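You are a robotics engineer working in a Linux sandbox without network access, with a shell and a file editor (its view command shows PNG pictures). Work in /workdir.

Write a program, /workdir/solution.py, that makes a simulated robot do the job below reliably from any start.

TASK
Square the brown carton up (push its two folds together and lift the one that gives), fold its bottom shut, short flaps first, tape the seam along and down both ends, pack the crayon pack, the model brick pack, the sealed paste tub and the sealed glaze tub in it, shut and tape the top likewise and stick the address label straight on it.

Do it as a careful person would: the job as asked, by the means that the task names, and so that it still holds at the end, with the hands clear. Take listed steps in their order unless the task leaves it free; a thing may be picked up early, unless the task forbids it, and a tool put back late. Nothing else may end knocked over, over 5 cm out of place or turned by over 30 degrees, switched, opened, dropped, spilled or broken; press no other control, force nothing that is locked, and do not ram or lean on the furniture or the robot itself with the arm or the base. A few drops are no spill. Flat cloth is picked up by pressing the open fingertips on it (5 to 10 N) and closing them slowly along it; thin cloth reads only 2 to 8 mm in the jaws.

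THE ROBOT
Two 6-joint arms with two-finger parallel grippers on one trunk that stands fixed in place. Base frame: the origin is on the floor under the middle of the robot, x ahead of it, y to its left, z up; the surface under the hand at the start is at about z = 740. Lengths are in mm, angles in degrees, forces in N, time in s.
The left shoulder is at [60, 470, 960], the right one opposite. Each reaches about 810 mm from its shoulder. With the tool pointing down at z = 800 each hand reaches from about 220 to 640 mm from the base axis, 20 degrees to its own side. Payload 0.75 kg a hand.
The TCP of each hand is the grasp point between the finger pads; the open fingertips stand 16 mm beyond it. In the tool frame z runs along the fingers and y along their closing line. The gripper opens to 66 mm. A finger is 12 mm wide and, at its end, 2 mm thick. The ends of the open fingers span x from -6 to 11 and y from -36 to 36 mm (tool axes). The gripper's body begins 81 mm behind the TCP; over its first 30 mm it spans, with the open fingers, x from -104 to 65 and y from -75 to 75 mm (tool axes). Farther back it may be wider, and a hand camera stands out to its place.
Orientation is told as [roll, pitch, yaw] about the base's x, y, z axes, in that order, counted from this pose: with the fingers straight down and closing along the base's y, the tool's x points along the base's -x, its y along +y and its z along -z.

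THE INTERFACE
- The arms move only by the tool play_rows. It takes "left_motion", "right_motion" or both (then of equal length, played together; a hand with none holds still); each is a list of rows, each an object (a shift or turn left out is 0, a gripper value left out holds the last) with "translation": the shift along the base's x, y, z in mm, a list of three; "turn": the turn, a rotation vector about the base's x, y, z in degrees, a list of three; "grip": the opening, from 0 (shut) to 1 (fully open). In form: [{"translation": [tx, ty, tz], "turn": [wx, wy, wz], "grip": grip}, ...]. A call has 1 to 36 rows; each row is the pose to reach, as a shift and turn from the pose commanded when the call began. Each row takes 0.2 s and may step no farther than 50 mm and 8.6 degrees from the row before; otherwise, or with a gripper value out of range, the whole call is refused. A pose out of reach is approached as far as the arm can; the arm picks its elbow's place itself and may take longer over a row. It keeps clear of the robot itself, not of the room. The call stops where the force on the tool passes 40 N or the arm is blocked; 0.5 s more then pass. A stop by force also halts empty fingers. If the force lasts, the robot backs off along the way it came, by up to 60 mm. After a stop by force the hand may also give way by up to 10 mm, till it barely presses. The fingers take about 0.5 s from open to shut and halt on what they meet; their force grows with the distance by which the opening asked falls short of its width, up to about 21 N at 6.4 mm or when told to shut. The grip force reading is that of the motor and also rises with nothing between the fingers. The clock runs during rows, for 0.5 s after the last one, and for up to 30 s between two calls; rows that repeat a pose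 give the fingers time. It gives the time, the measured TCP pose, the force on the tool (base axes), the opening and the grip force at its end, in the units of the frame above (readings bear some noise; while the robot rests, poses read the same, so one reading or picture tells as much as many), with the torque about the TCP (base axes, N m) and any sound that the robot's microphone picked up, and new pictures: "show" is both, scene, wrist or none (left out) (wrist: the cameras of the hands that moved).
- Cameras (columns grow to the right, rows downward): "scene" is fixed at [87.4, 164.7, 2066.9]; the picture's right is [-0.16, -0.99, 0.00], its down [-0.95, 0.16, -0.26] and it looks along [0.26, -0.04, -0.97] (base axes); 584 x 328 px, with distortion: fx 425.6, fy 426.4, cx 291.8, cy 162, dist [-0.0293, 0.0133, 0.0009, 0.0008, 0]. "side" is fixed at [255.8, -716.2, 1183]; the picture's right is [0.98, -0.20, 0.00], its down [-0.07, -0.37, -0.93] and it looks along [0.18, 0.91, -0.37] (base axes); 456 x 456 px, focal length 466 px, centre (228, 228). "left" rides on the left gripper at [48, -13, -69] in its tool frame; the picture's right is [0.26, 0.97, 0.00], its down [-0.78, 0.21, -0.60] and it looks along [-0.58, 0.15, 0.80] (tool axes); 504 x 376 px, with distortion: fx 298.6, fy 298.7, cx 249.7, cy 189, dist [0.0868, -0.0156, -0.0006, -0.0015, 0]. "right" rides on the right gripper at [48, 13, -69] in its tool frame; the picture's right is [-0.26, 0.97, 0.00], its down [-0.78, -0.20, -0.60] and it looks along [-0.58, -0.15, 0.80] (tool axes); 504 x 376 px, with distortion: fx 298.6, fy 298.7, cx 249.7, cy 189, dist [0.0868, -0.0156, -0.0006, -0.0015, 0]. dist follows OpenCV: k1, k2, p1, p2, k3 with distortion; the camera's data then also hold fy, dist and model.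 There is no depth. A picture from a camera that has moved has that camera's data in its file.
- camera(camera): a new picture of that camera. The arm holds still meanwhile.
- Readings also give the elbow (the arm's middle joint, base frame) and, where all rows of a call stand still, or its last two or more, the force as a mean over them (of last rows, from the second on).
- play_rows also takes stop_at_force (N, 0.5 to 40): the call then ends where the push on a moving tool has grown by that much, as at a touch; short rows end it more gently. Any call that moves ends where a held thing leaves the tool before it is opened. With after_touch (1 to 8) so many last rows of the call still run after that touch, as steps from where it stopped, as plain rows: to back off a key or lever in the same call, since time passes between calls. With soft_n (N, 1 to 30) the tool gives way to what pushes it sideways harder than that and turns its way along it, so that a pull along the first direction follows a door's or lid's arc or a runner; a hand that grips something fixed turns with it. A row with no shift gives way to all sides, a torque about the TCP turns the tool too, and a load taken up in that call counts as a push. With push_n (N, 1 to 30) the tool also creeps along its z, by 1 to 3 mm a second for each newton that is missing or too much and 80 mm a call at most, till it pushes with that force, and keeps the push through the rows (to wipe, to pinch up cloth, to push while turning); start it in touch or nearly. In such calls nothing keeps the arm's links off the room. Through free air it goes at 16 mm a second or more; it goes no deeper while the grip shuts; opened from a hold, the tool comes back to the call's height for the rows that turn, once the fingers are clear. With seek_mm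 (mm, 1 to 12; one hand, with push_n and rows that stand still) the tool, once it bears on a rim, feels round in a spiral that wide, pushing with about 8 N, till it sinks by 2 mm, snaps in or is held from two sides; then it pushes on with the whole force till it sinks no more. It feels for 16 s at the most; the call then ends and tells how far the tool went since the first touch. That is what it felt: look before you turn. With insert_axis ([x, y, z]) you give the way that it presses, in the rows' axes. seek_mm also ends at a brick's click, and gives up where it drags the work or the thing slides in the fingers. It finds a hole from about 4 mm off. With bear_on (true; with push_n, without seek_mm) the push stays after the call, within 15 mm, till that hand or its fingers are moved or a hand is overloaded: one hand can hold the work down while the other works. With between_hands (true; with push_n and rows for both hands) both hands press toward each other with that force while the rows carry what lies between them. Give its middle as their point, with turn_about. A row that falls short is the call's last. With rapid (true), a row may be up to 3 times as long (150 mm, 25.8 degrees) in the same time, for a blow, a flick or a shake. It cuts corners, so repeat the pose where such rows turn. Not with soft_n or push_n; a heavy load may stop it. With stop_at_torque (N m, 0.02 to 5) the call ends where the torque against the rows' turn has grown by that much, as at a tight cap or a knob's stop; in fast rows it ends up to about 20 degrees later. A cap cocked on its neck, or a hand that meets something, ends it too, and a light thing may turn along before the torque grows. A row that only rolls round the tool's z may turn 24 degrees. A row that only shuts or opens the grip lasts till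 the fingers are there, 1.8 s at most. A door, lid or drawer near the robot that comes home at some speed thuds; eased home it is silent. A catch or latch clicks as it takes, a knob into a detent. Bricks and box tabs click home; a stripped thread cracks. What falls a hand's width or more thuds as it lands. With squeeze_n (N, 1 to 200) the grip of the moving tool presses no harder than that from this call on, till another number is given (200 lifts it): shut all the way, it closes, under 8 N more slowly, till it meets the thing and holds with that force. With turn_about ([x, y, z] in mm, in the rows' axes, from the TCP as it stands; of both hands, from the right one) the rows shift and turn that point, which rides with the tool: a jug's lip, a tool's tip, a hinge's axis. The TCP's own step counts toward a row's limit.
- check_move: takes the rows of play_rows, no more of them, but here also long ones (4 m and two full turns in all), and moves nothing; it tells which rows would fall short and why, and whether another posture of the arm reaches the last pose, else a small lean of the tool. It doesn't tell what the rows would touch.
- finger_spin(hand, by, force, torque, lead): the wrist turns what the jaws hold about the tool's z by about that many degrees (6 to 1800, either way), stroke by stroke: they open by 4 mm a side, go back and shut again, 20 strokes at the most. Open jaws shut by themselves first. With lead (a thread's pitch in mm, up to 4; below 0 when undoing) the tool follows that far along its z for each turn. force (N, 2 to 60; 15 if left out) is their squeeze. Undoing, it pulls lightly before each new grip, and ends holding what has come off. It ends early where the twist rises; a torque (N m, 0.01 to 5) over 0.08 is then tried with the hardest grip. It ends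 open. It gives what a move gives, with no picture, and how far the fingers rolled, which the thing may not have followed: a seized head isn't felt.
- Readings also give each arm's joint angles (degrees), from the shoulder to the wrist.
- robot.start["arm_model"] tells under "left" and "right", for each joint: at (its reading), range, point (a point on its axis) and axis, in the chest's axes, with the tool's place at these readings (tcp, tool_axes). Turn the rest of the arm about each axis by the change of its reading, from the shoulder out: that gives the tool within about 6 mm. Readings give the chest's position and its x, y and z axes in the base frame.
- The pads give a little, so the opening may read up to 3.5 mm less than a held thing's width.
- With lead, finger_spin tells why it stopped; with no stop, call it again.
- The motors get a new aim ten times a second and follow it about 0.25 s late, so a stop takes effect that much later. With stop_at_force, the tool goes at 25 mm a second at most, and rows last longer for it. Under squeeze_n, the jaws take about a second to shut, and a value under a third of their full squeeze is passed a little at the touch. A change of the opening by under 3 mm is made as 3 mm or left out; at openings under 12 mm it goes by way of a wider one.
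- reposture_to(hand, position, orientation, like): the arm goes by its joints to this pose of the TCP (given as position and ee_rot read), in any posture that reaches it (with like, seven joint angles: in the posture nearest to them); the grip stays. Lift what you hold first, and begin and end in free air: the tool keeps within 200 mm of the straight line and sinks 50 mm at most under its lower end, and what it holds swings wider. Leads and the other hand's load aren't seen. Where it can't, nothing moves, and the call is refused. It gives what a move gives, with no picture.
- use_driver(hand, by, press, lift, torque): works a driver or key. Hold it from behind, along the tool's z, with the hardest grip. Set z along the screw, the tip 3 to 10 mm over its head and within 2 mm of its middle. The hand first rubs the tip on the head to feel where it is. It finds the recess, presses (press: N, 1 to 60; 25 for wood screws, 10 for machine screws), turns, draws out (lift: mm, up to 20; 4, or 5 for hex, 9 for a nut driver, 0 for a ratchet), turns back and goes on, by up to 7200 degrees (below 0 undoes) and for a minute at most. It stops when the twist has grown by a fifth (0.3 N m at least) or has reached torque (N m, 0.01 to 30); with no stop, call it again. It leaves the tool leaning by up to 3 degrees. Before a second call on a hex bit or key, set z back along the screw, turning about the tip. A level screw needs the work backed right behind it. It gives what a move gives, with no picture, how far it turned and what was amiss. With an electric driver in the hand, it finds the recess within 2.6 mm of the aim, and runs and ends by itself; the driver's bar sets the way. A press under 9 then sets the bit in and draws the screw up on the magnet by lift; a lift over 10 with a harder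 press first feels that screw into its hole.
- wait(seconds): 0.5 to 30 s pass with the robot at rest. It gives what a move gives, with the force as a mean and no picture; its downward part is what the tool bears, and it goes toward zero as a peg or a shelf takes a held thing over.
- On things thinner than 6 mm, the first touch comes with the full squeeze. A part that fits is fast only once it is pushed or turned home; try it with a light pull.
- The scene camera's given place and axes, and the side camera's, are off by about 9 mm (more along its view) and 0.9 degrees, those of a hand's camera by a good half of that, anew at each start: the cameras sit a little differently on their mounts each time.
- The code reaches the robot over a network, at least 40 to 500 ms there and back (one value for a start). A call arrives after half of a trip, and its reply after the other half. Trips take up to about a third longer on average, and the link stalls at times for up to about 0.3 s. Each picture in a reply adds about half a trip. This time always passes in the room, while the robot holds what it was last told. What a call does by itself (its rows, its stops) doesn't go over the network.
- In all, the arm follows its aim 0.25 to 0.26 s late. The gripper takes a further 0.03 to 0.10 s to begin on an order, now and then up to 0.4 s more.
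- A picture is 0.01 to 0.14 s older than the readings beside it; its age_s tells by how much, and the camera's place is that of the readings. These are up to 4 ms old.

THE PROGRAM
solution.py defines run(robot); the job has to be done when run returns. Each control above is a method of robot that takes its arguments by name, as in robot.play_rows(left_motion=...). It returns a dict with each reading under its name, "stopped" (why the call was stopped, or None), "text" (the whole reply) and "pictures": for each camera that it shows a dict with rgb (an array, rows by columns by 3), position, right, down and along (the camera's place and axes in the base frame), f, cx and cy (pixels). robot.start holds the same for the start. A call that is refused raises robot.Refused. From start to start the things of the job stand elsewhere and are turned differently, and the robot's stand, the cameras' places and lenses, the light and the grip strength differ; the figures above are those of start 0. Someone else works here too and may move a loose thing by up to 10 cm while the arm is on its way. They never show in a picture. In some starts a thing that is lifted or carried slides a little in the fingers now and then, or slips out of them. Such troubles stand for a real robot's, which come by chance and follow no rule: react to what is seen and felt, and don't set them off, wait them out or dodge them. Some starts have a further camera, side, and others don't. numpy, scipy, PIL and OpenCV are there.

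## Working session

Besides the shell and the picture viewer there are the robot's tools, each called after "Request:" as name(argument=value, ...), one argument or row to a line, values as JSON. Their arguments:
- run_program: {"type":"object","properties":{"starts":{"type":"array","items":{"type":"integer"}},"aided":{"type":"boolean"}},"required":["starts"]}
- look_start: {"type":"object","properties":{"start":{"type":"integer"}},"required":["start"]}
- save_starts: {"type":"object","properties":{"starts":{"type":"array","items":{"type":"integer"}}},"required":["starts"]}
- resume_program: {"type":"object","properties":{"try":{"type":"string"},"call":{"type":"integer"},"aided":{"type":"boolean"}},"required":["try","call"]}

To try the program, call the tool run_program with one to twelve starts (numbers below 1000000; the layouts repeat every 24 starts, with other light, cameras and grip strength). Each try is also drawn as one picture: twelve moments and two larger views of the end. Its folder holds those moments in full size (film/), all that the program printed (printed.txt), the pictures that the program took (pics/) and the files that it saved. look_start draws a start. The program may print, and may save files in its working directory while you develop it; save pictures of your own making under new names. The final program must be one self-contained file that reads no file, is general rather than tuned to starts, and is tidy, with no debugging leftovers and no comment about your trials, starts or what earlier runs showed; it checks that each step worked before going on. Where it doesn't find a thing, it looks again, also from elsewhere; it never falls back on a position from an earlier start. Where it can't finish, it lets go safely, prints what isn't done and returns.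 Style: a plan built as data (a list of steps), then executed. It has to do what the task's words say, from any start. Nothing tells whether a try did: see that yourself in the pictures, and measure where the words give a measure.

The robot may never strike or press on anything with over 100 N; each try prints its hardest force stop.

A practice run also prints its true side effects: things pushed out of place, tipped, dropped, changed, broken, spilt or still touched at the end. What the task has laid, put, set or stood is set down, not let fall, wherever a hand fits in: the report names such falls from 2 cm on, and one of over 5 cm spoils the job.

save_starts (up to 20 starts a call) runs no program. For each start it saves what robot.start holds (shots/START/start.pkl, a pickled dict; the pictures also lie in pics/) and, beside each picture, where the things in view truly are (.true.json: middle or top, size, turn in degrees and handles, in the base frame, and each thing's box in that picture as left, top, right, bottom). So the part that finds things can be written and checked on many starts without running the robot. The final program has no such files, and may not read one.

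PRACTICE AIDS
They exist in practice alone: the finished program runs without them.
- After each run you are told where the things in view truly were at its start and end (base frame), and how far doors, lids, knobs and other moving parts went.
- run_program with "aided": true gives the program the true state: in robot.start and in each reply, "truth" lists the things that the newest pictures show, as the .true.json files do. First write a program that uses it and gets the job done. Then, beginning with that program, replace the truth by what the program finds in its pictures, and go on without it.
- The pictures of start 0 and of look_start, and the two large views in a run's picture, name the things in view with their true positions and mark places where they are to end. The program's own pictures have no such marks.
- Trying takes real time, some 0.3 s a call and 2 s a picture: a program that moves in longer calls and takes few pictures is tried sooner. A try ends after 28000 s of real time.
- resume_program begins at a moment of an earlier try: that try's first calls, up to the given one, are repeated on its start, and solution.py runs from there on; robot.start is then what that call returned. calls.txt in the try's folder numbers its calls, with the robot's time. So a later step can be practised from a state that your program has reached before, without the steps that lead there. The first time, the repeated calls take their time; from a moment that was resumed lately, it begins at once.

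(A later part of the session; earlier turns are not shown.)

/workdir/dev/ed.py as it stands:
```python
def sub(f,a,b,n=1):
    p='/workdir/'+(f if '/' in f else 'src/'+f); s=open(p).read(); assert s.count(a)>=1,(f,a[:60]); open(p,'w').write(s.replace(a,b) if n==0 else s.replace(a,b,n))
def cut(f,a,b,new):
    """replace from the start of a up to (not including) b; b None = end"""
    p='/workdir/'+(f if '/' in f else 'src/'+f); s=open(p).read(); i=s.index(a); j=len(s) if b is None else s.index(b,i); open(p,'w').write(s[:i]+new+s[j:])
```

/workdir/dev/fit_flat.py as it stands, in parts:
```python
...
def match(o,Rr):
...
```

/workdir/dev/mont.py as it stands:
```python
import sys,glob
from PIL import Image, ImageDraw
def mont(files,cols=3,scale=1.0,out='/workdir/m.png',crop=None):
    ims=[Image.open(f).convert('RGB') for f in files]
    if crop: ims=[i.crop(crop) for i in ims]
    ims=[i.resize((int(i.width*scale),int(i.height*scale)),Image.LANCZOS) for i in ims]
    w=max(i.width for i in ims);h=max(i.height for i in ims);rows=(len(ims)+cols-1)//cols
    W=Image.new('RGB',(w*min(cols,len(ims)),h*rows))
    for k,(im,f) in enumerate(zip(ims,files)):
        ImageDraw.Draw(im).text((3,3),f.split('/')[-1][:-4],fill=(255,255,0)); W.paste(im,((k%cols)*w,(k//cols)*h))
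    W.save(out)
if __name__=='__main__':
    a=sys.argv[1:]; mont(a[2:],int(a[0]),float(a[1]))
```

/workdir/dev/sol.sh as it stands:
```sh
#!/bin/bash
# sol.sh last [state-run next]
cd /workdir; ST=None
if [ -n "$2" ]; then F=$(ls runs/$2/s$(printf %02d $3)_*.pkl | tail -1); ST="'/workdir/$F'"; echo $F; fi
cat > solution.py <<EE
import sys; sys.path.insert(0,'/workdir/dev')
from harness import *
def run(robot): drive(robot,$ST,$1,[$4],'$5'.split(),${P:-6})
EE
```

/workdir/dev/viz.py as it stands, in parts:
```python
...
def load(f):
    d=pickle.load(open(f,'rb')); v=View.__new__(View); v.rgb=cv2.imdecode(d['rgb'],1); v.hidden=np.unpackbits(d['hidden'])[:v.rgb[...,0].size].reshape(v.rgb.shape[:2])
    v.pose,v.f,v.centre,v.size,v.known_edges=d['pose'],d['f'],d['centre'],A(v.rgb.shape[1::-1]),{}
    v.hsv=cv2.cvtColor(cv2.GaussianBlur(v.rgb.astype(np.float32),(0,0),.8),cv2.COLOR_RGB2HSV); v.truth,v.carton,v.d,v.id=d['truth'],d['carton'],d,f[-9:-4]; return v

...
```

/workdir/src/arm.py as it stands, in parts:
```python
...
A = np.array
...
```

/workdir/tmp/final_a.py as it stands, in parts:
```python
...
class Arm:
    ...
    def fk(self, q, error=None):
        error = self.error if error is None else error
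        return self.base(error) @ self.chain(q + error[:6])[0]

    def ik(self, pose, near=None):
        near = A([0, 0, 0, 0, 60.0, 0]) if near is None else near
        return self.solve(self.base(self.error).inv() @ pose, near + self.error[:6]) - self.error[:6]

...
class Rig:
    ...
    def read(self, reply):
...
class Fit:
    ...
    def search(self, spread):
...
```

```bash
cd /workdir; awk '$2>480 && $2<640' runs/125_start1003/calls.txt | tr '\n' ';' | sed 's/ s play_rows//g; s/ s reposture_to/R/g; s/ s camera/C/g' | cut -c1-1500; echo; cd runs/125_start1003/pics; F=$(ls | grep png | awk -F_ '$1>=180 && $1<=330' | sort -n); echo $F; python3 /workdir/dev/mont.py 4 0.62 $F
```

```text
228 480.6R;229 484.8;230 485.6R;231 490.4;232 491.1R;233 495.4;234 496.2R;235 496.2C;236 499.3;237 500.1R;238 500.1C;239 500.2C;240 503.6;241 506.8;242 509.9;243 510.7R;244 512.7;245 514.4;246 516.3;247 518.5;248 519.9;249 525.2;250 526.0R;251 527.6;252 528.4R;253 528.5C;254 528.6C;255 534.7;256 537.0;257 542.1;258 544.9;259 545.7R;260 547.1;261 548.4;262 550.0;263 551.5;264 553.0;265 554.4;266 555.8;267 570.3 s wait;268 571.8;269 573.2;270 574.6;271 576.0;272 577.4;273 578.8;274 580.5;275 582.8;276 588.4;277 591.8;278 592.5R;279 592.6C;280 592.7C;281 596.9;282 597.7R;283 599.8;284 601.5;285 603.5;286 605.5;287 606.7;288 609.2;289 613.6;290 614.4R;291 614.5C;292 616.5;293 619.7;294 620.5R;295 620.5C;296 620.6C;297 623.2;298 627.8;299 631.2;300 632.0R;301 633.9;302 639.7;

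184_left.png 188_right.png 189_scene.png 214_left.png 215_scene.png 244_left.png 246_scene.png 258_left.png 270_left.png 274_right.png 275_scene.png 290_left.png 291_scene.png 317_left.png 318_scene.png 329_left.png
```

View /workdir/m.png

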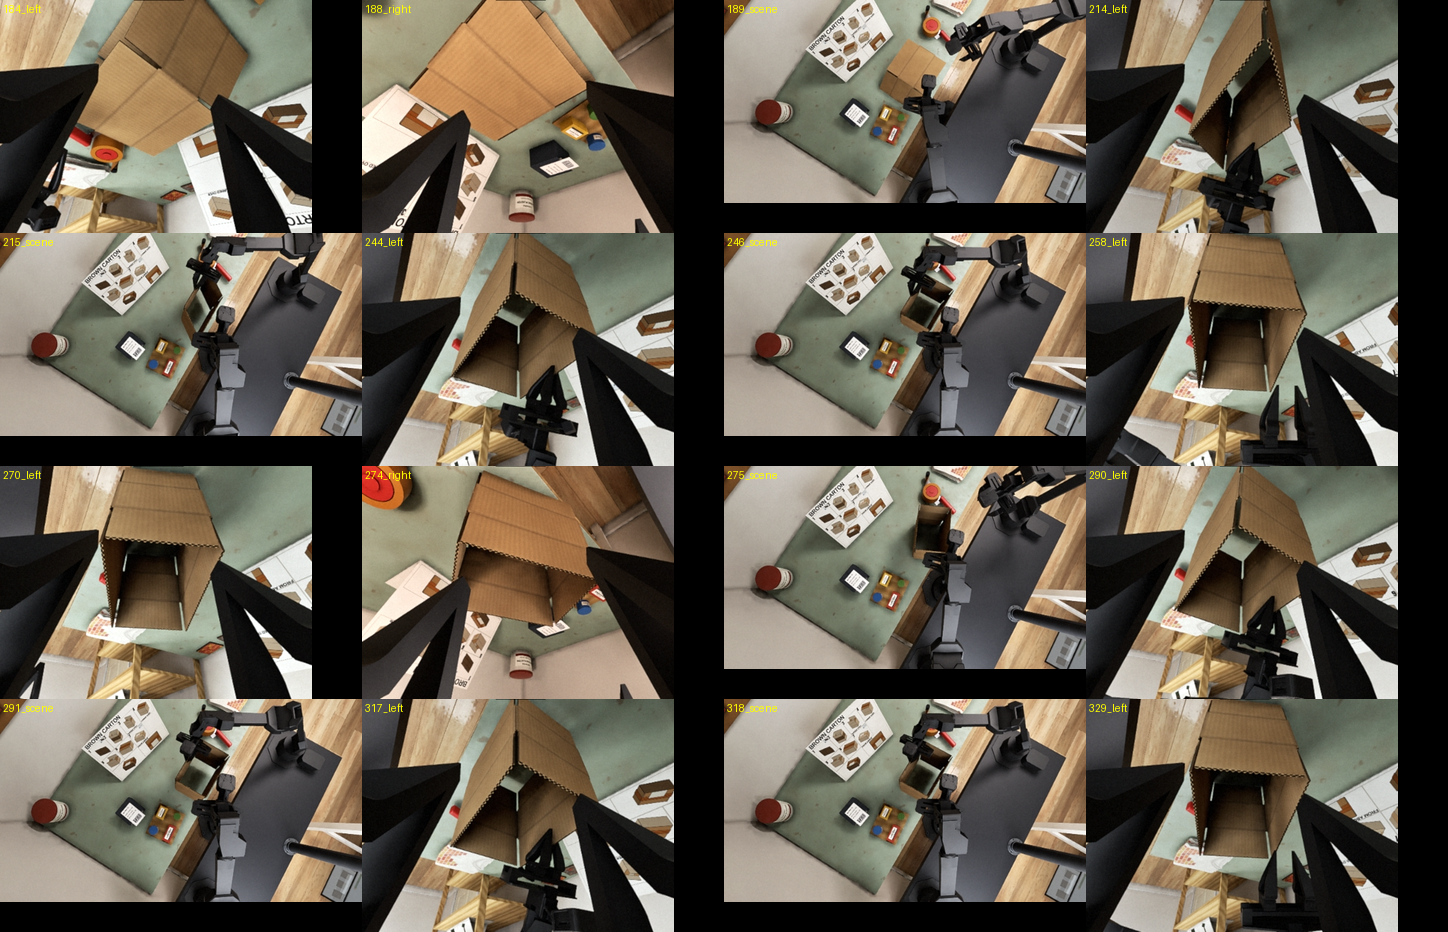

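```bash
cd /workdir; P=4 dev/sol.sh 4; cat dev/harness.py | head -150; cat src/world.py
```

```text
"""logging wrapper for production classes"""
import resource,sys,os,pickle,time,traceback; sys.path[:0]=['/workdir/src','/workdir/dev']
import viz; from viz import *
from plan import *
LOG=open('log.txt','a',buffering=1)
TRACE=[None]
def fmt(w):
    if isinstance(w,(float,np.floating)): return '%.2f'%w if abs(w)<10 else '%.1f'%w
    return str(w)
def say(*w): print(re.sub(r'np.float64\(([^)]*)\)',r'\1',' '.join(map(fmt,w))),file=LOG)
class Counted:
    def __init__(s,robot,n=0): s.robot,s.n,s.start,s.Refused=robot,n,robot.start,robot.Refused
    def __getattr__(s,k):
        f=getattr(s.robot,k)
        def g(*a,**kw):
            try: r=f(*a,**kw)
            except s.Refused as e: say('    REFUSED',k,e); raise
            s.n+=1
            if r.get('stopped'): say('    STOP',s.n,r['stopped'][:150])
            for l in r['text'].splitlines():
                if l.startswith('heard') and not TRACE[0]: say('    ',s.n,l[:80])
                elif not re.match('left_|right_|time|chest|truth|heard|stopped|(left|right) joints allow|force stops|stops so far|picture|taken',l) and l.strip(): say('    TEXT',s.n,l[:150])
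            return r
        return g
def like(t,c):
    """truth carton t, named like c"""
    best=None
    for k in(t,t.turned_over()):
        sw={'front':'back','back':'front','left':'right','right':'left'}
        for m in(k,Carton(k.pose@Pose(R=rz(180)),k.opening,{(sw[w],e):a for (w,e),a in k.flaps.items()})):
            d=m.pose.apart(c.pose)[1]
            if best is None or d<best[0]: best=(d,m)
    return best[1]
class Dev(Job):
    def __init__(s,robot):
        s.tr={}; s.now={}; s.shots=0; s.G=None; s.tc=None; s.recent={}; super().__init__(Counted(robot))
    def play(s,tracks,*a,**k):
        g={m:m.goal for m in tracks}; super().play(tracks,*a,**k)
        for m in tracks:
            if m.pose.apart(m.target)[0]>14: say('    OFF',s.robot.n,m.name,(m.pose.p-m.target.p).round(),m.goal.round())
        with open('track.txt','a') as f:
            for m in tracks: print(s.robot.n,int(m.side),int(bool(m.holds)),*np.r_[m.goal,m.q-m.goal,m.drift,m.trim,m.sag(m.goal,m.force),m.goal-g[m],m.force].round(3),file=f)
    def note(s,*w): say('   ',*w)
    def read(s,r):
        super().read(r)
    def picture(s,c):
        r=s.robot.camera(camera=c); s.read(r) if 'left_position' in r else 0
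        s.now={t['name']:t for t in r.get('truth') or []}
        for k,n in NAMES.items():
            if n in s.now and n in s.tr and k not in [a.holds for a in s.arms] and k not in s.grips and np.linalg.norm(A(s.now[n]['centre'])-s.tr[n]['centre'])>8: say('    MOVED',s.robot.n,k,s.tr[n]['centre'],s.now[n]['centre'],s.now[n]['yaw']-s.tr[n]['yaw'])
        s.tr.update(s.now); s.recent.update(s.now); s.shots+=1; return r['pictures'][c]
    def keep(s,v,c):
        v.id='%04d%s'%(s.robot.n,c[0]); v.truth=s.now
        pickle.dump(dict(rgb=cv2.imencode('.png',v.rgb)[1],hidden=np.packbits(v.hidden),pose=v.pose,f=v.f,centre=v.centre,truth=s.now,carton=s.carton,G=s.G,places=s.places,grip=dict(s.grips),L=(s.L.pose,s.L.gap),R=(s.R.pose,s.R.gap)),open('v%s.pkl'%v.id,'wb')); return v
    def view(s,arm): return s.keep(super().view(arm),arm.name)
    def overview(s): return s.keep(super().overview(),'scene')
    def true(s,c):
        t=true_carton(s.recent,s.tc)
        if t is None or s.G is None: return None
        s.tc=t; return like(t.at(s.G@t.pose),c)
    def camera_error(s,v,sp):
        e=super().camera_error(v,sp); say('    camera',e.p,turn_of(e.R)); return e
    def calibrate(s):
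        super().calibrate(); t=s.tr.get('brown carton')
        if t: t=lying(Pose([*t['centre'][:2],TABLE],rz(wrap(t['yaw']+90,180))),2); s.G=s.carton.pose@t.pose.inv(); say('    gauge',offset_of(s.carton.pose,t.pose))
        for a in s.arms: say('   ',a.name,a.error,a.mount.p)
    def carton_views(s,aside):
        s.recent={}; s.views=super().carton_views(aside); return s.views
    def judge(s,c,fit):
        t=s.true(c); ok=super().judge(c,fit); T=lambda k:A([k.flaps[w,'top'] for w in WALLS]).round()
        say('    carton',s.views[0].id,c.pose.p.round(),'%.0f'%bearing_of(c.pose.R[:,0]),'open %.0f'%c.opening,T(c),'share %.2f/%d'%(fit.share,fit.found),'' if ok else 'BAD',*(['err',offset_of(c.pose,t.pose),'%.0f'%(c.opening-t.opening),T(t)] if t else []))
        return ok
    def thing(s,tag,n,P):
        t=s.tr.get(NAMES[n]); e=offset_of(P,s.G@true_pose(n,t))[[0,1,3,2]] if t and s.G else ''
        if t and s.G: e[3]=wrap(e[3],THINGS[n].period)
        say('   ',tag,n,s.robot.n,P.p.round(),'err',e); return P
    def find(s,n): return s.thing('find',n,super().find(n))
    def confirm(s,n,arm): return s.thing('confirm',n,super().confirm(n,arm))
    def label_slip(s,v):
        P,f=super().label_slip(v); say('    slip',v.id,f.x,'%.2f/%d'%(f.share,f.found)); return P,f
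    def see_in_carton(s,n):
        P=super().see_in_carton(n); t=s.tr.get(NAMES[n]); say('    in carton',s.robot.n,P and P.p.round(),*([s.carton.pose.inv()(s.G(t['centre'])).round(),t.get('tilt')] if t and s.G else [])); return P
    def check_hold(s,a,w):
        if a.holds in ITEMS:
            s.view(a); t=s.now.get(NAMES[a.holds]); H=a.pose@s.grips[a.holds].inv()
            say('    hold',s.robot.n,a.gap,*([H.inv()(s.G(t['centre'])).round(),t.get('tilt')] if t and s.G else []))
        super().check_hold(a,w)
    def step(s,name,*args):
        k=next((i for i in range(FIRST[s.stage],len(STEPS)) if STEPS[i]==(name,*args) and i>=s.next),None) if name not in('recover','clear_hands') else None
        if name=='recover': s.next=FIRST[s.stage]; s.skip=0
        if k is not None and k<s.skip: s.next=k+1; return
        if k is not None and k>s.last: raise KeyboardInterrupt
        u=resource.getrusage(0); say(k,name,*args,'@%d'%s.robot.n,'%dMB %ds'%(u.ru_maxrss/1024,u.ru_utime+u.ru_stime)); TRACE[:]=[k in s.trace,*s.cams]
        try: super().step(name,*args)
        except Exception as e:
            say('FAILED @%d'%s.robot.n,repr(e)[:200],*['%s:%d'%(f.name,f.lineno) for f in traceback.extract_tb(e.__traceback__)[2:]]); s.overview()
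            s.fails+=1
            if s.fails>s.patience: raise KeyboardInterrupt
            raise
        if k is not None:
            s.next=k+1; r,s.robot,s.views,s.reply=s.robot,s.robot.n,None,None; pickle.dump(s,open('s%02d_%d.pkl'%(s.next,r.n),'wb')); s.robot=r
    def gun_grip(s,guess):
        g,f=super().gun_grip(guess); t=s.tr.get('red tape gun'); P=s.R.pose@g.inv()
        say('    grip',s.robot.n,'pitch %.1f'%turn_of(g.R@(DOWN@rz(180)).T)[1],'roll %.1f'%turn_of(g.R@(DOWN@rz(180)).T)[0],g.p-GUN_GRIP.p,'share %.2f/%d'%(f.share,f.found),*(['err',(P([-141.5,50.5,0])-s.G(t['centre']))@s.carton.pose.R,(P([-235.5,33.5,0])-s.G(t['handles'][0]))@s.carton.pose.R] if t and s.G else [])); return g,f
    def perform(s,frame,moves):
        if not TRACE[0]: return super().perform(frame,moves)
        for m in moves:
            super().perform(frame,[m]); snd=s.sounds; s.recent={}; v=s.overview() if TRACE[0]!='side' else None
            for c in TRACE[1:]:
                if c=='side': cv2.imwrite('side%04d.png'%s.robot.n,s.picture('side')['rgb'][:,:,::-1])
                else: s.view(s.L if c=='left' else s.R)
            t=s.true(s.carton); F=s.carton.pose; s.sounds=snd
            hands=['%s%s%s g%.0f'%(a.name[0],str(F.inv()(a.target([2.8,0,16])).round()).replace('.',''),str(((a.pose([2.8,0,16])-a.target([2.8,0,16]))@F.R).round()).replace('.',''),a.gap) for k,a in enumerate(s.arms) if m.poses[k]]
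            g=s.recent.get('red tape gun')
            if g and t and s.R.holds:
                T=(s.G.inv()@t.pose).inv(); c,h=T(g['centre']),T(g['handles'][0]); d=c-h; le=np.degrees(np.arctan2(-d[0],-d[2]))-10.25; st=np.degrees(np.arcsin(d[1]/95.5))
                Rg=ry(le)@np.column_stack([-Z,-X,Y]); ro=c+Rg@[141.5,-50.5,0]+[0,d[1]*1.4,-TOP]; W=F.inv()@s.R.target@s.grips['tape gun'].inv(); M=F.inv()@s.R.pose@s.grips['tape gun'].inv(); lean=lambda P:np.degrees(np.arctan2(-P.R[0,0],-P.R[2,0]))
                hands=['want',(W.p-TOP*Z).round(),'%.0f'%lean(W),'read',(M.p-TOP*Z).round(),'%.0f'%lean(M),'true',ro.round(),'%.0f st%.0f g%.1f'%(le,st,s.R.gap),snd[6:]]
            say('     .',s.robot.n,*hands,*(['c',F.inv()(t.pose.p).round(),turn_of(F.R.T@t.pose.R).round(),'%.0f'%t.opening,A([t.flaps[w,'top'] for w in WALLS]).round()] if t else []))
STEPS=[st for g in PLAN for st in g.steps]
FIRST=list(np.cumsum([0]+[len(g.steps) for g in PLAN]))
import plan as _plan
_ach=_plan.achieve
def achieve(job,stage):
    job.stage=next(i for i,g in enumerate(PLAN) if g is stage); job.next=FIRST[job.stage]; return _ach(job,stage)
_plan.achieve=achieve
def drive(robot,state=None,last=99,trace=(),cams=(),patience=6):
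    if state:
        b=pickle.load(open(state,'rb')); n=b.robot; b.robot=Counted(robot,n); b.read(robot.start); [b.know(k,P) for k,P in list(b.places.items()) if k in b.things]; b.room={**ROOM,'leaflet':b.room['leaflet']}; d=Dev(robot); b.__dict__={**d.__dict__,**b.__dict__}; [setattr(a,'__dict__',{**e.__dict__,**a.__dict__}) for a,e in zip(b.arms,d.arms)]
    else: b=Dev(robot); b.next=b.stage=0
    b.stage=max(i for i,f in enumerate(FIRST) if f<=b.next)
    b.skip,b.next,b.last,b.trace,b.cams,b.fails,b.patience=b.next,FIRST[b.stage],last,trace,cams,0,patience
    try: carry_out(b,PLAN[b.stage:])
    except KeyboardInterrupt: pass
    return b
from things import *

# ---------------------------------------------------------------- keeping clear

FINGER = A([(14.5, -.5, 6, 1.6, 1.5), (11, -1.2, 6.3, 2.6, 2.3), (6, -2.3, 6.6, 4, 3.2), (0, -3.5, 7, 5.5, 4.2), (-9, -5.3, 7.5, 7.8, 5.5),
            (-20, -7.5, 8.3, 10.5, 7), (-33, -8, 9, 13, 10), (-49, -9, 9, 15, 13), (-67, -10, 10, 16, 15)])
STEEPEST = .7  # the sine of the fingers' slope beyond which the tape gun may swing round between them


def finger_balls(gap):
    return A([(x, side * (gap / 2 + y), z, r) for z, *xs, y, r in FINGER for x in xs for side in (-1, 1)])


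def balls(arm, q, gap, fingers=True, load=True):
    """The arm, its hand and what that holds, as balls: middles and radii."""
    tool, elbow, wrist, joints = arm.chain(q + arm.error[:6])
    hand = np.vstack([BODY] + [finger_balls(gap)] * fingers + [arm.carried] * load)
    bend = arm.shoulder + turn(joints[1] * -11.3) @ (elbow - arm.shoulder) * .95
    links = [elbow + (wrist - elbow) * k / 6 for k in range(6)] + [bend + (arm.shoulder - bend) * k / 5 for k in range(4)]
    return arm.base(arm.error)(np.vstack([tool(hand[:, :3]), links])), np.r_[hand[:, 3], [36] * len(links)]


class Space:
    """What one arm has to keep clear of."""

    def __init__(self, arm, blocks, other=None, gap=None):
        self.arm, self.gap = arm, arm.gap if gap is None else gap
        self.middles = A([b.pose.p for b in blocks])
        self.axes = A([b.pose.R for b in blocks])
        self.halves = A([b.size / 2 for b in blocks])
        self.other = other

    def to_blocks(self, points):
        over = np.abs((points - self.middles[:, None]) @ self.axes) - self.halves[:, None]
        return np.linalg.norm(np.maximum(over, 0), axis=2) + np.minimum(over.max(2), 0)

    def distances(self, q, fingers=True):
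        points, radii = balls(self.arm, q, self.gap, fingers)
        found = (self.to_blocks(points) - radii).min(1)
        if self.arm.holds == 'tape gun':
            found = np.r_[(STEEPEST - abs(self.arm.chain(q)[0].R[2, 2])) * 200, found]
        if self.other is None:
            return found
        return np.r_[found, (np.linalg.norm(points[:, None] - self.other[0], axis=2) - self.other[1] - radii[:, None]).min()]

    def clearance(self, q, fingers=True):
        return self.distances(q, fingers).min()

    def clearance_of(self, pose, gap):
        """That of the fingers alone, at this pose of the hand."""
        fingers = finger_balls(gap)
        return (self.to_blocks(pose(fingers[:, :3])) - fingers[:, 3]).min()

    def free(self, a, b, need):
        """Whether the straight way in joint space keeps the clearance that need asks for."""
        reach = np.abs(b - a) @ [12, 12, 9, 4, 4.5, 2]
        done = 0.0
        while done < 1:
            q = a + (b - a) * done
            spare = self.clearance(q) - need(q)
            if spare < 0:
                return False
            done += max(spare, 6) / max(reach, 1)
        return True

    def route(self, start, goal, margin=25):
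        """Joint angles to pass through, found by growing a tree from either end."""
        weight = A([3, 3, 2, .7, 1, .5])
        ends = [(q, self.clearance(q) - 1.5, self.arm.fk(q).p) for q in (start, goal)]

        def need(q):
            p = self.arm.fk(q).p
            return min([margin] + [c + .12 * np.linalg.norm(p - at) for _, c, at in ends])

        if self.free(start, goal, need):
            return [goal]
        chance = np.random.default_rng(0)
        trees = [[(start, None)], [(goal, None)]]
        for i in range(1500):
            aim = np.clip(start + (goal - start) * chance.random() + chance.normal(size=6) * (15 + i / 8) * A([.6, .6, .6, 1, 1, 1]), *(LIMITS + [4, -4]).T)
            tips = []
            for tree in trees:
                near = min(tree, key=lambda node: np.linalg.norm((node[0] - aim) * weight))
                for share in (1, .4, .15):
                    q = near[0] + (aim - near[0]) * share
                    if self.free(near[0], q, need):
                        tree.append((q, near))
                        tips += tree[-1:] if share == 1 else []
                        break
            if len(tips) == 2:
                way = branch(tips[0])[::-1] + branch(tips[1])[1:]
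                short = [0]
                while short[-1] < len(way) - 1:
                    short.append(next(k for k in range(len(way) - 1, short[-1], -1) if k == short[-1] + 1 or self.free(way[short[-1]], way[k], need)))
                return [way[k] for k in short[1:]]
        raise Unreachable(f'no free way for the {self.arm.name} arm')


def branch(node):
    return [node[0]] + branch(node[1]) if node else []
```

Request:
run_program(
  starts=[1003],
  aided=true,
)

```text
start 1003: the program ran to its end; ended at 483 s after 229 calls; force stops 0; side effects: none; picture: runs/126_start1003/film.png
truly, at the start (base frame, mm): brown carton middle [476.0, -50.0, 742.0], turned -89.0 degrees; crayon pack middle [398.0, 283.0, 758.0], turned -84.0 degrees; brown carton inside top [431.0, -51.0, 818.0], turned -89.0 degrees; model brick pack middle [497.0, 203.0, 765.0], turned -84.0 degrees; sealed paste tub middle [485.0, 312.0, 768.0], turned -84.0 degrees; sealed glaze tub middle [409.0, 176.0, 767.0], turned -84.0 degrees; address label middle [626.0, 292.0, 815.0], turned -98.0 degrees; order parts board middle [447.0, 248.0, 744.0], turned -84.0 degrees; brown carton front bottom flap middle [387.0, -52.0, 742.0], turned to 0.0 degrees (shut 90.0, open 0.0); brown carton left bottom flap middle [390.0, -17.0, 748.0], turned to 0.0 degrees (shut 90.0, open 0.0); brown carton back bottom flap middle [390.0, -202.0, 751.0], turned to 0.0 degrees (shut 90.0, open 0.0); brown carton left wall middle [475.0, -15.0, 748.0], turned to 2.0 degrees (shut 90.0, open 0.0); brown carton right bottom flap middle [394.0, -237.0, 744.0], turned to -0.0 degrees (shut 90.0, open 0.0); label feeder middle [651.0, 288.0, 777.0], turned -98.0 degrees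; brown carton back wall middle [479.0, -200.0, 751.0], turned to 178.0 degrees (shut 90.0, open 0.0); brown carton right wall middle [479.0, -235.0, 744.0], turned to 2.0 degrees (shut 90.0, open 0.0)
truly, at the end (base frame, mm): brown carton middle [332.0, -161.0, 866.0], turned -66.0 degrees; crayon pack middle [398.0, 283.0, 758.0], turned -84.0 degrees; brown carton inside top [403.0, -130.0, 911.0], turned -66.0 degrees; model brick pack middle [497.0, 203.0, 765.0], turned -84.0 degrees; sealed paste tub middle [485.0, 312.0, 768.0], turned -84.0 degrees; sealed glaze tub middle [409.0, 176.0, 767.0], turned -84.0 degrees; address label middle [626.0, 292.0, 815.0], turned -98.0 degrees; brown carton left bottom flap middle [358.0, -27.0, 951.0], turned to 1.4 degrees (shut 90.0, open 0.0); brown carton front bottom flap middle [332.0, -161.0, 955.0], turned to -0.1 degrees (shut 90.0, open 0.0); brown carton right bottom flap middle [447.0, -230.0, 951.0], turned to 1.2 degrees (shut 90.0, open 0.0); brown carton back bottom flap middle [473.0, -96.0, 955.0], turned to -1.4 degrees (shut 90.0, open 0.0); brown carton left wall middle [357.0, -26.0, 866.0], turned to 90.7 degrees (shut 90.0, open 0.0); brown carton right wall middle [448.0, -231.0, 866.0], turned to 90.7 degrees (shut 90.0, open 0.0); brown carton back wall middle [472.0, -97.0, 866.0], turned to 89.3 degrees (shut 90.0, open 0.0); brown carton left top flap middle [357.0, -26.0, 782.0], turned to 0.0 degrees (shut 90.0, open 0.0); brown carton front top flap middle [333.0, -160.0, 778.0], turned to 1.3 degrees (shut 90.0, open 0.0)
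truly, parts that move: brown carton front bottom flap turns from 90 (shut) to 0 (open) degrees: 0 at the start, -0.1 to 0.1 on the way, -0.1 at the end; brown carton left bottom flap turns from 90 (shut) to 0 (open) degrees: 0 at the start, 0 to 6.3 on the way, 1.4 at the end; brown carton back bottom flap turns from 90 (shut) to 0 (open) degrees: 0 at the start, -2.9 to 0.1 on the way, -1.4 at the end; brown carton left wall turns from 90 (shut) to 0 (open) degrees: 2 at the start, 2 to 135 on the way, 90.7 at the end; brown carton right bottom flap turns from 90 (shut) to 0 (open) degrees: -0 at the start, -0.1 to 7 on the way, 1.2 at the end; brown carton back wall turns from 90 (shut) to 0 (open) degrees: 178 at the start, 45 to 178 on the way, 89.3 at the end; brown carton right wall turns from 90 (shut) to 0 (open) degrees: 2 at the start, 2 to 135 on the way, 90.7 at the end; brown carton left top flap turns from 90 (shut) to 0 (open) degrees: 0 at the start, 0 to 0 on the way, 0 at the end
```

```bash
cd /workdir; tail -12 runs/126_start1003/log.txt | cut -c1-200; tail -8 runs/126_start1003/track.txt | cut -d' ' -f1-15; for f in 258_left 274_right; do python3 -c "
import json;d=json.load(open('runs/125_start1003/pics/$f.json'));print({k:v for k,v in d.items() if k in('position','along','down')})"; done; ls runs/126_start1003/pics | grep json | sort -n | tail -4
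```

```text
    OFF 127 right [  7. -14.  -3.] [ 25.  22. 131.  96.  22. -44.]
    OFF 128 right [  7. -13.  -3.] [ 25.  19. 131.  89.  22. -37.]
    OFF 129 right [  7. -12.  -2.] [ 26.  16. 131.  80.  22. -27.]
    crack (13, 128, 297) (28, 232, 262)
    carton 0157l [483. -60. 803.] 89 open 52 [0. 0. 0. 0.] share 0.80/483  err [ 0.1  0.6  0.1 -0.5  0.1 -0.1] -0 [ 0.  0.  0. -0.]
4 square_up @161 214MB 36s
    carton 0183l [421. -67. 904.] 91 open 123 [0. 0. 0. 0.] share 0.70/299  err [ 0.4 -0.5 -0.  -0.6  0.  -0.3] 0 [ 0.  1. -0. -1.]
    OFF 196 right [ 10. -11.  -3.] [ 38.  42.  40.  26.  80. 124.]
    OFF 197 right [ 11. -11.  -3.] [ 40.  42.  41.  25.  79. 125.]
    OFF 198 right [ 16. -14.  -1.] [ 41.  41.  43.  25.  78. 126.]
    carton 0211l [423. -79. 889.] 90 open 89 [0. 0. 0. 0.] share 0.75/331  err [ 0.9 -0.8  0.1 -1.5  0.5 -0.1] -0 [ 2.  1. -0. -2.]
    carton 0224l [ 405. -129.  867.] 113 open 89 [0. 0. 0. 0.] share 0.56/436  err [ 0.1 -0.2 -0.4  0.2  0.  -0. ] -0 [ 1.  1. -0. -1.]
217 1 1 31.445 46.777 32.291 31.441 99.359 99.107 -0.016 -0.064 1.396 -0.031 -0.674 -0.236
218 1 1 31.45 45.387 39.132 31.133 94.692 96.274 -0.426 -0.625 1.174 0.176 -0.91 -0.357
219 1 0 31.45 45.387 39.132 31.133 94.692 96.274 -0.21 -0.73 1.98 -0.008 -1.258 -0.283
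220 1 0 31.45 45.387 39.132 31.133 94.692 96.274 -0.205 -0.765 2.064 -0.01 -1.302 -0.304
221 1 0 28.795 50.391 21.263 32.478 107.013 100.877 -0.095 0.909 -1.063 0.322 0.287 0.423
222 -1 0 59.141 28.66 36.284 -0.099 105.095 -17.85 0.093 0.227 -1.231 0.077 0.66 0.051
225 1 0 28.795 50.391 21.263 32.478 107.013 100.877 -0.1 0.704 -0.921 0.214 0.319 0.481
226 1 0 44.775 -15.816 93.117 0.423 92.027 -19.066 0.191 0.243 -0.542 -0.249 0.038 0.264
{'position': [287.9, 94.3, 1190.4], 'down': [0.3147, -0.6064, 0.7302], 'along': [0.3476, -0.6423, -0.6832]}
{'position': [237.3, -299.5, 1194.8], 'down': [0.4393, 0.5145, 0.7364], 'along': [0.488, 0.5516, -0.6765]}
246_scene.json
258_left.json
263_right.json
264_scene.json
```

```bash
cd /workdir; cat > solution.py <<'E'
def run(robot):
    print(robot.start['text'])
    for c in ('scene','right','left'):
        robot.camera(camera=c)
E
sed -n 222,230p runs/126_start1003/calls.txt
```

```text
222 473.1 s play_rows
223 473.9 s reposture_to
224 474.0 s camera
225 476.0 s play_rows
226 481.6 s play_rows
227 482.4 s reposture_to
228 482.4 s camera
229 482.6 s camera
```

Request:
resume_program(
  try="125_start1003",
  call=226,
)

```text
start 1003: the program ran to its end; ended at 479 s after 3 calls; force stops 0; side effects: none; picture: runs/127_start1003/film.png
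truly, at the start (base frame, mm): brown carton middle [476.0, -50.0, 742.0], turned -89.0 degrees; crayon pack middle [398.0, 283.0, 758.0], turned -84.0 degrees; brown carton inside top [431.0, -51.0, 818.0], turned -89.0 degrees; model brick pack middle [497.0, 203.0, 765.0], turned -84.0 degrees; sealed paste tub middle [485.0, 312.0, 768.0], turned -84.0 degrees; sealed glaze tub middle [409.0, 176.0, 767.0], turned -84.0 degrees; address label middle [626.0, 292.0, 815.0], turned -98.0 degrees; order parts board middle [447.0, 248.0, 744.0], turned -84.0 degrees; brown carton front bottom flap middle [387.0, -52.0, 742.0], turned to 0.0 degrees (shut 90.0, open 0.0); brown carton left bottom flap middle [390.0, -17.0, 748.0], turned to 0.0 degrees (shut 90.0, open 0.0); brown carton back bottom flap middle [390.0, -202.0, 751.0], turned to 0.0 degrees (shut 90.0, open 0.0); brown carton left wall middle [475.0, -15.0, 748.0], turned to 2.0 degrees (shut 90.0, open 0.0); brown carton right bottom flap middle [394.0, -237.0, 744.0], turned to -0.0 degrees (shut 90.0, open 0.0); label feeder middle [651.0, 288.0, 777.0], turned -98.0 degrees; brown carton back wall middle [479.0, -200.0, 751.0], turned to 178.0 degrees (shut 90.0, open 0.0); brown carton right wall middle [479.0, -235.0, 744.0], turned to 2.0 degrees (shut 90.0, open 0.0)
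truly, at the end (base frame, mm): brown carton middle [337.0, -158.0, 866.0], turned -65.0 degrees; crayon pack middle [398.0, 283.0, 758.0], turned -84.0 degrees; brown carton inside top [407.0, -126.0, 911.0], turned -65.0 degrees; model brick pack middle [497.0, 203.0, 765.0], turned -84.0 degrees; sealed paste tub middle [485.0, 312.0, 768.0], turned -84.0 degrees; sealed glaze tub middle [409.0, 176.0, 767.0], turned -84.0 degrees; address label middle [626.0, 292.0, 815.0], turned -98.0 degrees; brown carton left bottom flap middle [361.0, -25.0, 951.0], turned to 1.4 degrees (shut 90.0, open 0.0); brown carton front bottom flap middle [337.0, -158.0, 955.0], turned to -0.0 degrees (shut 90.0, open 0.0); brown carton back bottom flap middle [477.0, -93.0, 955.0], turned to -1.3 degrees (shut 90.0, open 0.0); brown carton right bottom flap middle [453.0, -227.0, 951.0], turned to 1.1 degrees (shut 90.0, open 0.0); brown carton left wall middle [360.0, -24.0, 866.0], turned to 90.4 degrees (shut 90.0, open 0.0); brown carton back wall middle [476.0, -93.0, 866.0], turned to 89.6 degrees (shut 90.0, open 0.0); brown carton right wall middle [453.0, -228.0, 866.0], turned to 90.4 degrees (shut 90.0, open 0.0); brown carton left top flap middle [360.0, -24.0, 782.0], turned to 0.0 degrees (shut 90.0, open 0.0); brown carton front top flap middle [338.0, -158.0, 778.0], turned to 1.2 degrees (shut 90.0, open 0.0)
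truly, parts that move: brown carton front bottom flap turns from 90 (shut) to 0 (open) degrees: 0 at the start, -0.7 to 0.1 on the way, -0 at the end; brown carton left bottom flap turns from 90 (shut) to 0 (open) degrees: 0 at the start, 0 to 6.5 on the way, 1.4 at the end; brown carton back bottom flap turns from 90 (shut) to 0 (open) degrees: 0 at the start, -3.1 to 0 on the way, -1.3 at the end; brown carton left wall turns from 90 (shut) to 0 (open) degrees: 2 at the start, 2 to 135 on the way, 90.4 at the end; brown carton right bottom flap turns from 90 (shut) to 0 (open) degrees: -0 at the start, -0 to 6.3 on the way, 1.1 at the end; brown carton back wall turns from 90 (shut) to 0 (open) degrees: 178 at the start, 45 to 178 on the way, 89.6 at the end; brown carton right wall turns from 90 (shut) to 0 (open) degrees: 2 at the start, 2 to 135 on the way, 90.4 at the end; brown carton left top flap turns from 90 (shut) to 0 (open) degrees: 0 at the start, 0 to 0 on the way, 0 at the end
time: 478.6
left_position: [316.7, 41.1, 1131.8]
left_ee_rot: [3.0, -9.7, -77.2]
left_contact_force: [-7.1, 12.0, -10.5]
left_ft_torque: [-0.24, -0.1, 0.0]
left_finger_gap: 66.1
left_grip_force: 0.0
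left_joint angles: [59.0, 28.7, 0.0, 34.9, 0.1, 106.3, -17.9]
left_elbow: [161.1, 302.0, 1194.9]
right_position: [390.0, -139.0, 1202.0]
right_ee_rot: [-3.5, -14.0, 62.9]
right_contact_force: [-5.3, -5.3, -7.9]
right_ft_torque: [-0.25, 0.14, -0.01]
right_finger_gap: 66.1
right_grip_force: 0.1
right_joint angles: [44.6, 37.5, 0.0, 1.3, 1.3, 126.9, -17.0]
right_elbow: [223.8, -309.1, 1162.0]
right joints allow a turn about the tool's z of: [0.0, 0.0]
chest position: [0.1, 0.1, 960.1]
chest axes: [[1.0, 0.0, 0.0], [0.0, 1.0, 0.0], [0.0, 0.0, 1.0]]
stops so far: 1
stopped in row 26 (right hand): the arm was blocked; the commanded pose is now the measured one
```

```bash
cd /workdir; cat > dev/an_j3.py <<'E'
import glob,re,sys,numpy as np
from collections import defaultdict
low=defaultdict(list)
for run in sorted(sum((glob.glob('/workdir/runs/%s_start*'%r) for r in sys.argv[1:]),[])):
    try: T=np.loadtxt(run+'/track.txt'); L=open(run+'/log.txt').read().splitlines()
    except Exception: continue
    marks=[(l.split()[0]+l.split()[1],int(re.search(r'@(\d+)',l)[1])) for l in L if re.match(r'(\d+|None) \w+.*@',l)]+[('',9999)]
    for (k,a),(_,b) in zip(marks,marks[1:]):
        t=T[(T[:,0]>a)&(T[:,0]<=b)]
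        for side in(-1,1):
            u=t[t[:,1]==side]
            if len(u) and u[:,5].min()<30: low[k,side].append(int(u[:,5].min()))
for k,v in sorted(low.items()): print(k,sorted(v))
E
python3 dev/an_j3.py '11?' '12?'; grep -n "back_off" src/*.py
```

```text
('0calibrate', -1) [22, 22, 22, 24, 24, 24, 24, 25, 25, 27, 27, 27, 28, 29, 29, 29]
('0calibrate', 1) [22, 24, 27]
('16turn_over', -1) [25]
('18pack', -1) [16, 26, 26, 27, 27, 28, 29, 29, 29]
('19pack', -1) [24, 26, 26, 26, 26, 26, 26, 26, 26, 26, 28, 29, 29, 29, 29]
('20pack', -1) [26, 26, 26, 26, 28, 29, 29, 29]
('21pack', -1) [21, 25, 25, 26, 28, 28, 29, 29, 29, 29, 29]
('22stand_long_flaps', -1) [25, 26, 28, 28, 29, 29, 29, 29, 29]
('33peel_label', -1) [22, 26, 26, 27, 28, 29]
('3open_up', 1) [20]
('4square_up', -1) [27]
('4square_up', 1) [12, 14, 15, 15, 17, 17, 17, 18, 20, 20, 20, 21, 21, 21, 21, 21, 21, 23, 23, 24, 24, 25, 25, 29]
('8fold_short_flaps', -1) [27]
('Nonerecover', -1) [25]
src/job.py:90:    def back_off(self, arm):
src/job.py:231:        self.back_off(R)
src/job.py:631:            self.back_off(arm)
```

```bash
cd /workdir; for d in runs/11?_start* runs/12?_start*; do [ -f $d/track.txt ] && awk -v d=$d '$6<22.5 && $2==-1 && $1>100{print d,$1,$3,$4,$5,$6,$7,$8,$9}' $d/track.txt; done | head -20; grep -h "packing" runs/11[5-9]_start*/log.txt runs/12?_start*/log.txt | awk '{print $2}' | sort -n | head -8 | tr '\n' ' '; grep -n "LIMITS\|room(" src/*.py | cut -c1-150
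```

```text
runs/121_start300 735 0 48.162 51.34 21.18 22.615 117.859 40.812
runs/123_start297 774 0 61.63 50.939 16.553 -9.58 117.64 -50.944
runs/123_start309 1016 0 22.665 46.874 22.324 -11.282 113.396 -40.255
-17.2 -1.27 -1.27 -1.27 -1.27 1.31 1.34 1.37 src/arm.py:107:LIMITS = A([[-175, 175], [-104, 70], [8, 178], [-175, 175], [-105, 126], [-175, 175]], float)
src/arm.py:214:def room(q):
src/arm.py:215:    return np.minimum(q - LIMITS[:, 0], LIMITS[:, 1] - q).min()
src/arm.py:348:                    if room(q) < 0 or np.abs(q - tracks[arm][-1]).max() > 40:
src/eyes.py:106:            found = [t[0] for t in postures(arm, [gaze(arm, at, b, min(r, 100), d, roll)]) if room(t[0]) > 8 and abs(t[0, 4]) > 8 and 
src/eyes.py:161:                if len(choices) < 70 and room(q) > 14 and abs(q[4]) > 15 and space.clearance(q) > 75:
src/job.py:235:    def elbow_room(self, frame):
src/job.py:245:        yield self.elbow_room(upright(x, y, bearing - 2.5, z)) / 3 + 2
src/world.py:80:            aim = np.clip(start + (goal - start) * chance.random() + chance.normal(size=6) * (15 + i / 8) * A([.6, .6, .6, 1, 1, 1]), 
```

```bash
cd /workdir; cat > dev/an_back.py <<'E'
import sys; sys.path.insert(0,'/workdir/dev')
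import os; os.chdir('/workdir/tmp')
from harness import *
import glob
for run in sorted(glob.glob('/workdir/runs/1[12]?_start*')):
    f=glob.glob(run+'/s05_*.pkl')
    if not f or not os.path.exists(run+'/track.txt'): continue
    b=pickle.load(open(f[0],'rb')); T=np.loadtxt(run+'/track.txt'); n=int(f[0].split('_')[-1][:-4]); t=T[(T[:,0]<n)&(T[:,1]==1)&(T[:,2]==1)]
    if not len(t): continue
    q=t[-1,3:9]; P=b.R.fk(q); out=[]
    for way in(-P.R[:,2],Z):
        o=[]
        for l in(65,50,35,20):
            try: o.append(int(b.R.ik(P+l*way,q)[2]))
            except Unreachable: o.append(0)
        out.append(o)
    print(run[-12:],q.round(),out)
E
python3 dev/an_back.py
```

```text
110_start229 [ 32.  45.  38.  27.  93. 104.] [[0, 15, 27, 32], [0, 0, 23, 31]]
110_start231 [ 32.  46.  39.  30.  94. 102.] [[0, 20, 28, 33], [0, 0, 25, 32]]
110_start233 [ 34.  45.  39.  23.  96. 101.] [[0, 17, 27, 33], [0, 0, 24, 32]]
112_start253 [ 33.  45.  40.  28.  91. 104.] [[0, 23, 30, 35], [0, 0, 27, 33]]
112_start256 [ 32.  45.  39.  32.  93. 102.] [[0, 21, 29, 33], [0, 0, 25, 32]]
112_start257 [ 33.  45.  39.  24.  95. 101.] [[0, 20, 29, 34], [0, 0, 26, 33]]
118_start277 [ 32.  44.  40.  28.  91. 103.] [[0, 24, 31, 35], [0, 0, 27, 33]]
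118_start280 [ 32.  47.  37.  32.  94. 103.] [[0, 17, 26, 32], [0, 0, 22, 30]]
118_start281 [ 33.  45.  41.  25.  94. 101.] [[0, 25, 31, 36], [0, 18, 29, 35]]
118_start282 [32. 44. 41. 30. 92. 99.] [[12, 26, 32, 36], [0, 19, 29, 35]]
121_start288 [24. 42. 57. 58. 84. 88.] [[50, 52, 53, 55], [45, 48, 51, 53]]
121_start292 [ 31.  45.  41.  32.  91. 103.] [[17, 27, 32, 36], [0, 20, 29, 35]]
121_start295 [ 32.  44.  41.  33.  90. 104.] [[15, 26, 32, 36], [0, 20, 29, 35]]
121_start299 [ 33.  41.  46.  31.  88. 103.] [[29, 34, 38, 42], [20, 30, 36, 40]]
121_start300 [ 32.  44.  41.  30.  92. 104.] [[0, 24, 31, 36], [0, 14, 28, 34]]
121_start302 [ 31.  46.  37.  32.  95. 101.] [[0, 14, 26, 32], [0, 0, 22, 30]]
123_start297 [ 30.  48.  34.  35.  97. 104.] [[0, 0, 21, 28], [0, 0, 12, 26]]
123_start307 [31. 45. 39. 30. 95. 96.] [[0, 18, 28, 33], [0, 0, 25, 32]]
123_start308 [ 33.  43.  43.  27.  92. 100.] [[21, 29, 34, 38], [0, 24, 32, 37]]
123_start309 [34. 43. 44. 26. 89. 99.] [[23, 30, 35, 39], [0, 25, 33, 38]]
123_start310 [ 32.  46.  37.  35.  94. 106.] [[0, 0, 25, 31], [0, 0, 21, 29]]
123_start311 [ 32.  45.  39.  30.  93. 103.] [[0, 21, 29, 34], [0, 0, 26, 32]]
123_start312 [ 29.  44.  42.  37.  91. 101.] [[21, 29, 34, 37], [0, 23, 31, 36]]
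26_start1003 [31. 45. 39. 31. 95. 96.] [[0, 21, 29, 34], [0, 0, 26, 33]]
```

```bash
cd /workdir; python3 - <<'E'
import sys; sys.path.insert(0,'/workdir/dev')
from ed import *
sub('arm.py','LIMITS = A([[-175, 175], [-104, 70], [8, 178]','# The elbow is straight at 11 degrees, and could flip over there.\nLIMITS = A([[-175, 175], [-104, 70], [17, 178]')
E
cat dev/dry.py; cat dev/dryall.sh
```

```text
"""dry run on a layout: a perfect robot, no pictures"""
import sys; sys.path.insert(0,'/workdir/dev')
from off import *
import off,plan,traceback
class Rb:
    class Refused(Exception): pass
    def wait(s,**k): pass
class Dry(Job):
    def play(s,tracks,grips=None,hold=0,forces=None,**k):
        for a,t in tracks.items():
            a.goal=a.q=t[-1]
            if forces and a in forces: a.force=forces[a]
            if grips and a in grips: a.gap=max(grips[a],s.width) if grips[a]==0 else grips[a]
        for a,t in tracks.items():
            sp=Space(a,s.obstacles(),balls(s.other(a),s.other(a).goal,s.other(a).gap)); d=sp.distances(t[-1],False); 
            if d.min()<s.worst[0]: s.worst=(d.min(),a.name[0]+str([f.lineno for f in traceback.extract_stack() if f.filename.endswith('job.py')][0]),(['tilt']*(a.holds=='tape gun')+list(ROOM)+[n for n,b in s.things.items() for _ in b]+['arm'])[d.argmin()])
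        s.calls+=1; s.sounds=''
    def sync(s,a,q,f=None): a.goal=a.q=q
    def pause(s,t): pass
    def view(s,a): pass
    def overview(s): pass
    def calibrate(s): pass
    def note(s,*a): pass
    def tape_cover(s,v,st): return [1]*len(st)
    def survey(s): s.push_leaflet_back()
    def find(s,n):
        P=s.places[n]; s.look(s.nearer(P.p),P(THINGS[n].middle),rise=50,distance=280); s.width={'tape gun':19.5,'label':0}.get(n,THINGS[n].size[1]-2); return P
    def confirm(s,n,a): return s.places[n]
    def see_carton(s,*a,**k): s.carton_views(0); s.width=0; return s.carton
    def fit_carton(s,v,g,*a):
        class F: found=g.opening; shown=0; share=1
        return g,F
    def see_in_carton(s,n): s.look(s.L,s.carton.pose.p,rise=88,distance=300); return Pose([*SPOTS[n][1:3],FLOOR+THINGS[n].size[2]/2],rz(SPOTS[n][3]))
    def check_hold(s,*a): pass
    def perform_until(s,m,d): s.perform(s.carton.pose,m[:2] if len(m)==11 else m); return len(m)==11
    def check_label(s): pass
    def label_slip(s,v):
        class F: share=1
        return Pose(),F
    def gun_grip(s,g):
        class F: share=1
        return g,F
off.Job=Dry
if __name__=='__main__':
  import job as J,traceback
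  ch=J.choose
  def choose(*a,**k):
    r=ch(*a,**k); notes.append('%s %.0f'%(r[0].round(),r[1])); return r
  J.choose=choose
  for s in map(int,sys.argv[1:]):
    b=off.job(s); b.robot=Rb(); b.calls=0; b.width=0; t0=time.time(); notes=[]
    if any(n not in b.places for n in THINGS): print(s,'incomplete'); continue
    for name,*args in [st for g in plan.PLAN for st in g.steps]:
        b.worst=(99,); 
        try: getattr(b,name)(*args)
        except Exception as e: notes.append('FAILED %s %r %s'%(name,e,['%s:%d'%(f.name,f.lineno) for f in traceback.extract_tb(e.__traceback__)[1:]])); break
        if b.worst[0]<4 and not(b.worst[2]=='table' and name in('pack','put_gun_back')): notes.append('%s:%.0f %s %s'%(name,b.worst[0],b.worst[1],b.worst[2]))
    print(s,'%.0fs %d'%(time.time()-t0,b.calls),' | '.join(dict.fromkeys(notes)),flush=True)
#!/bin/bash
cd /workdir; L=(${@:-$(seq 0 23)}); H=$(( (${#L[@]}+1)/2 ))
OMP_NUM_THREADS=1 python3 dev/dry.py ${L[@]:0:$H} > tmp/dry_a.txt 2>&1 & OMP_NUM_THREADS=1 python3 dev/dry.py ${L[@]:$H} > tmp/dry_b.txt 2>&1; wait
cat tmp/dry_a.txt tmp/dry_b.txt | sed 's/\. /  /g; s/\.\]/]/g; s/  */ /g; s/\[ /[/g; s/ | put_back:-[0-9] r[0-9]* table//; s/ | stand_long_flaps:-3 l[0-9]* arm//; s/^\([0-9]*\) [0-9]*s [0-9]*/\1/' | cut -c1-330
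```

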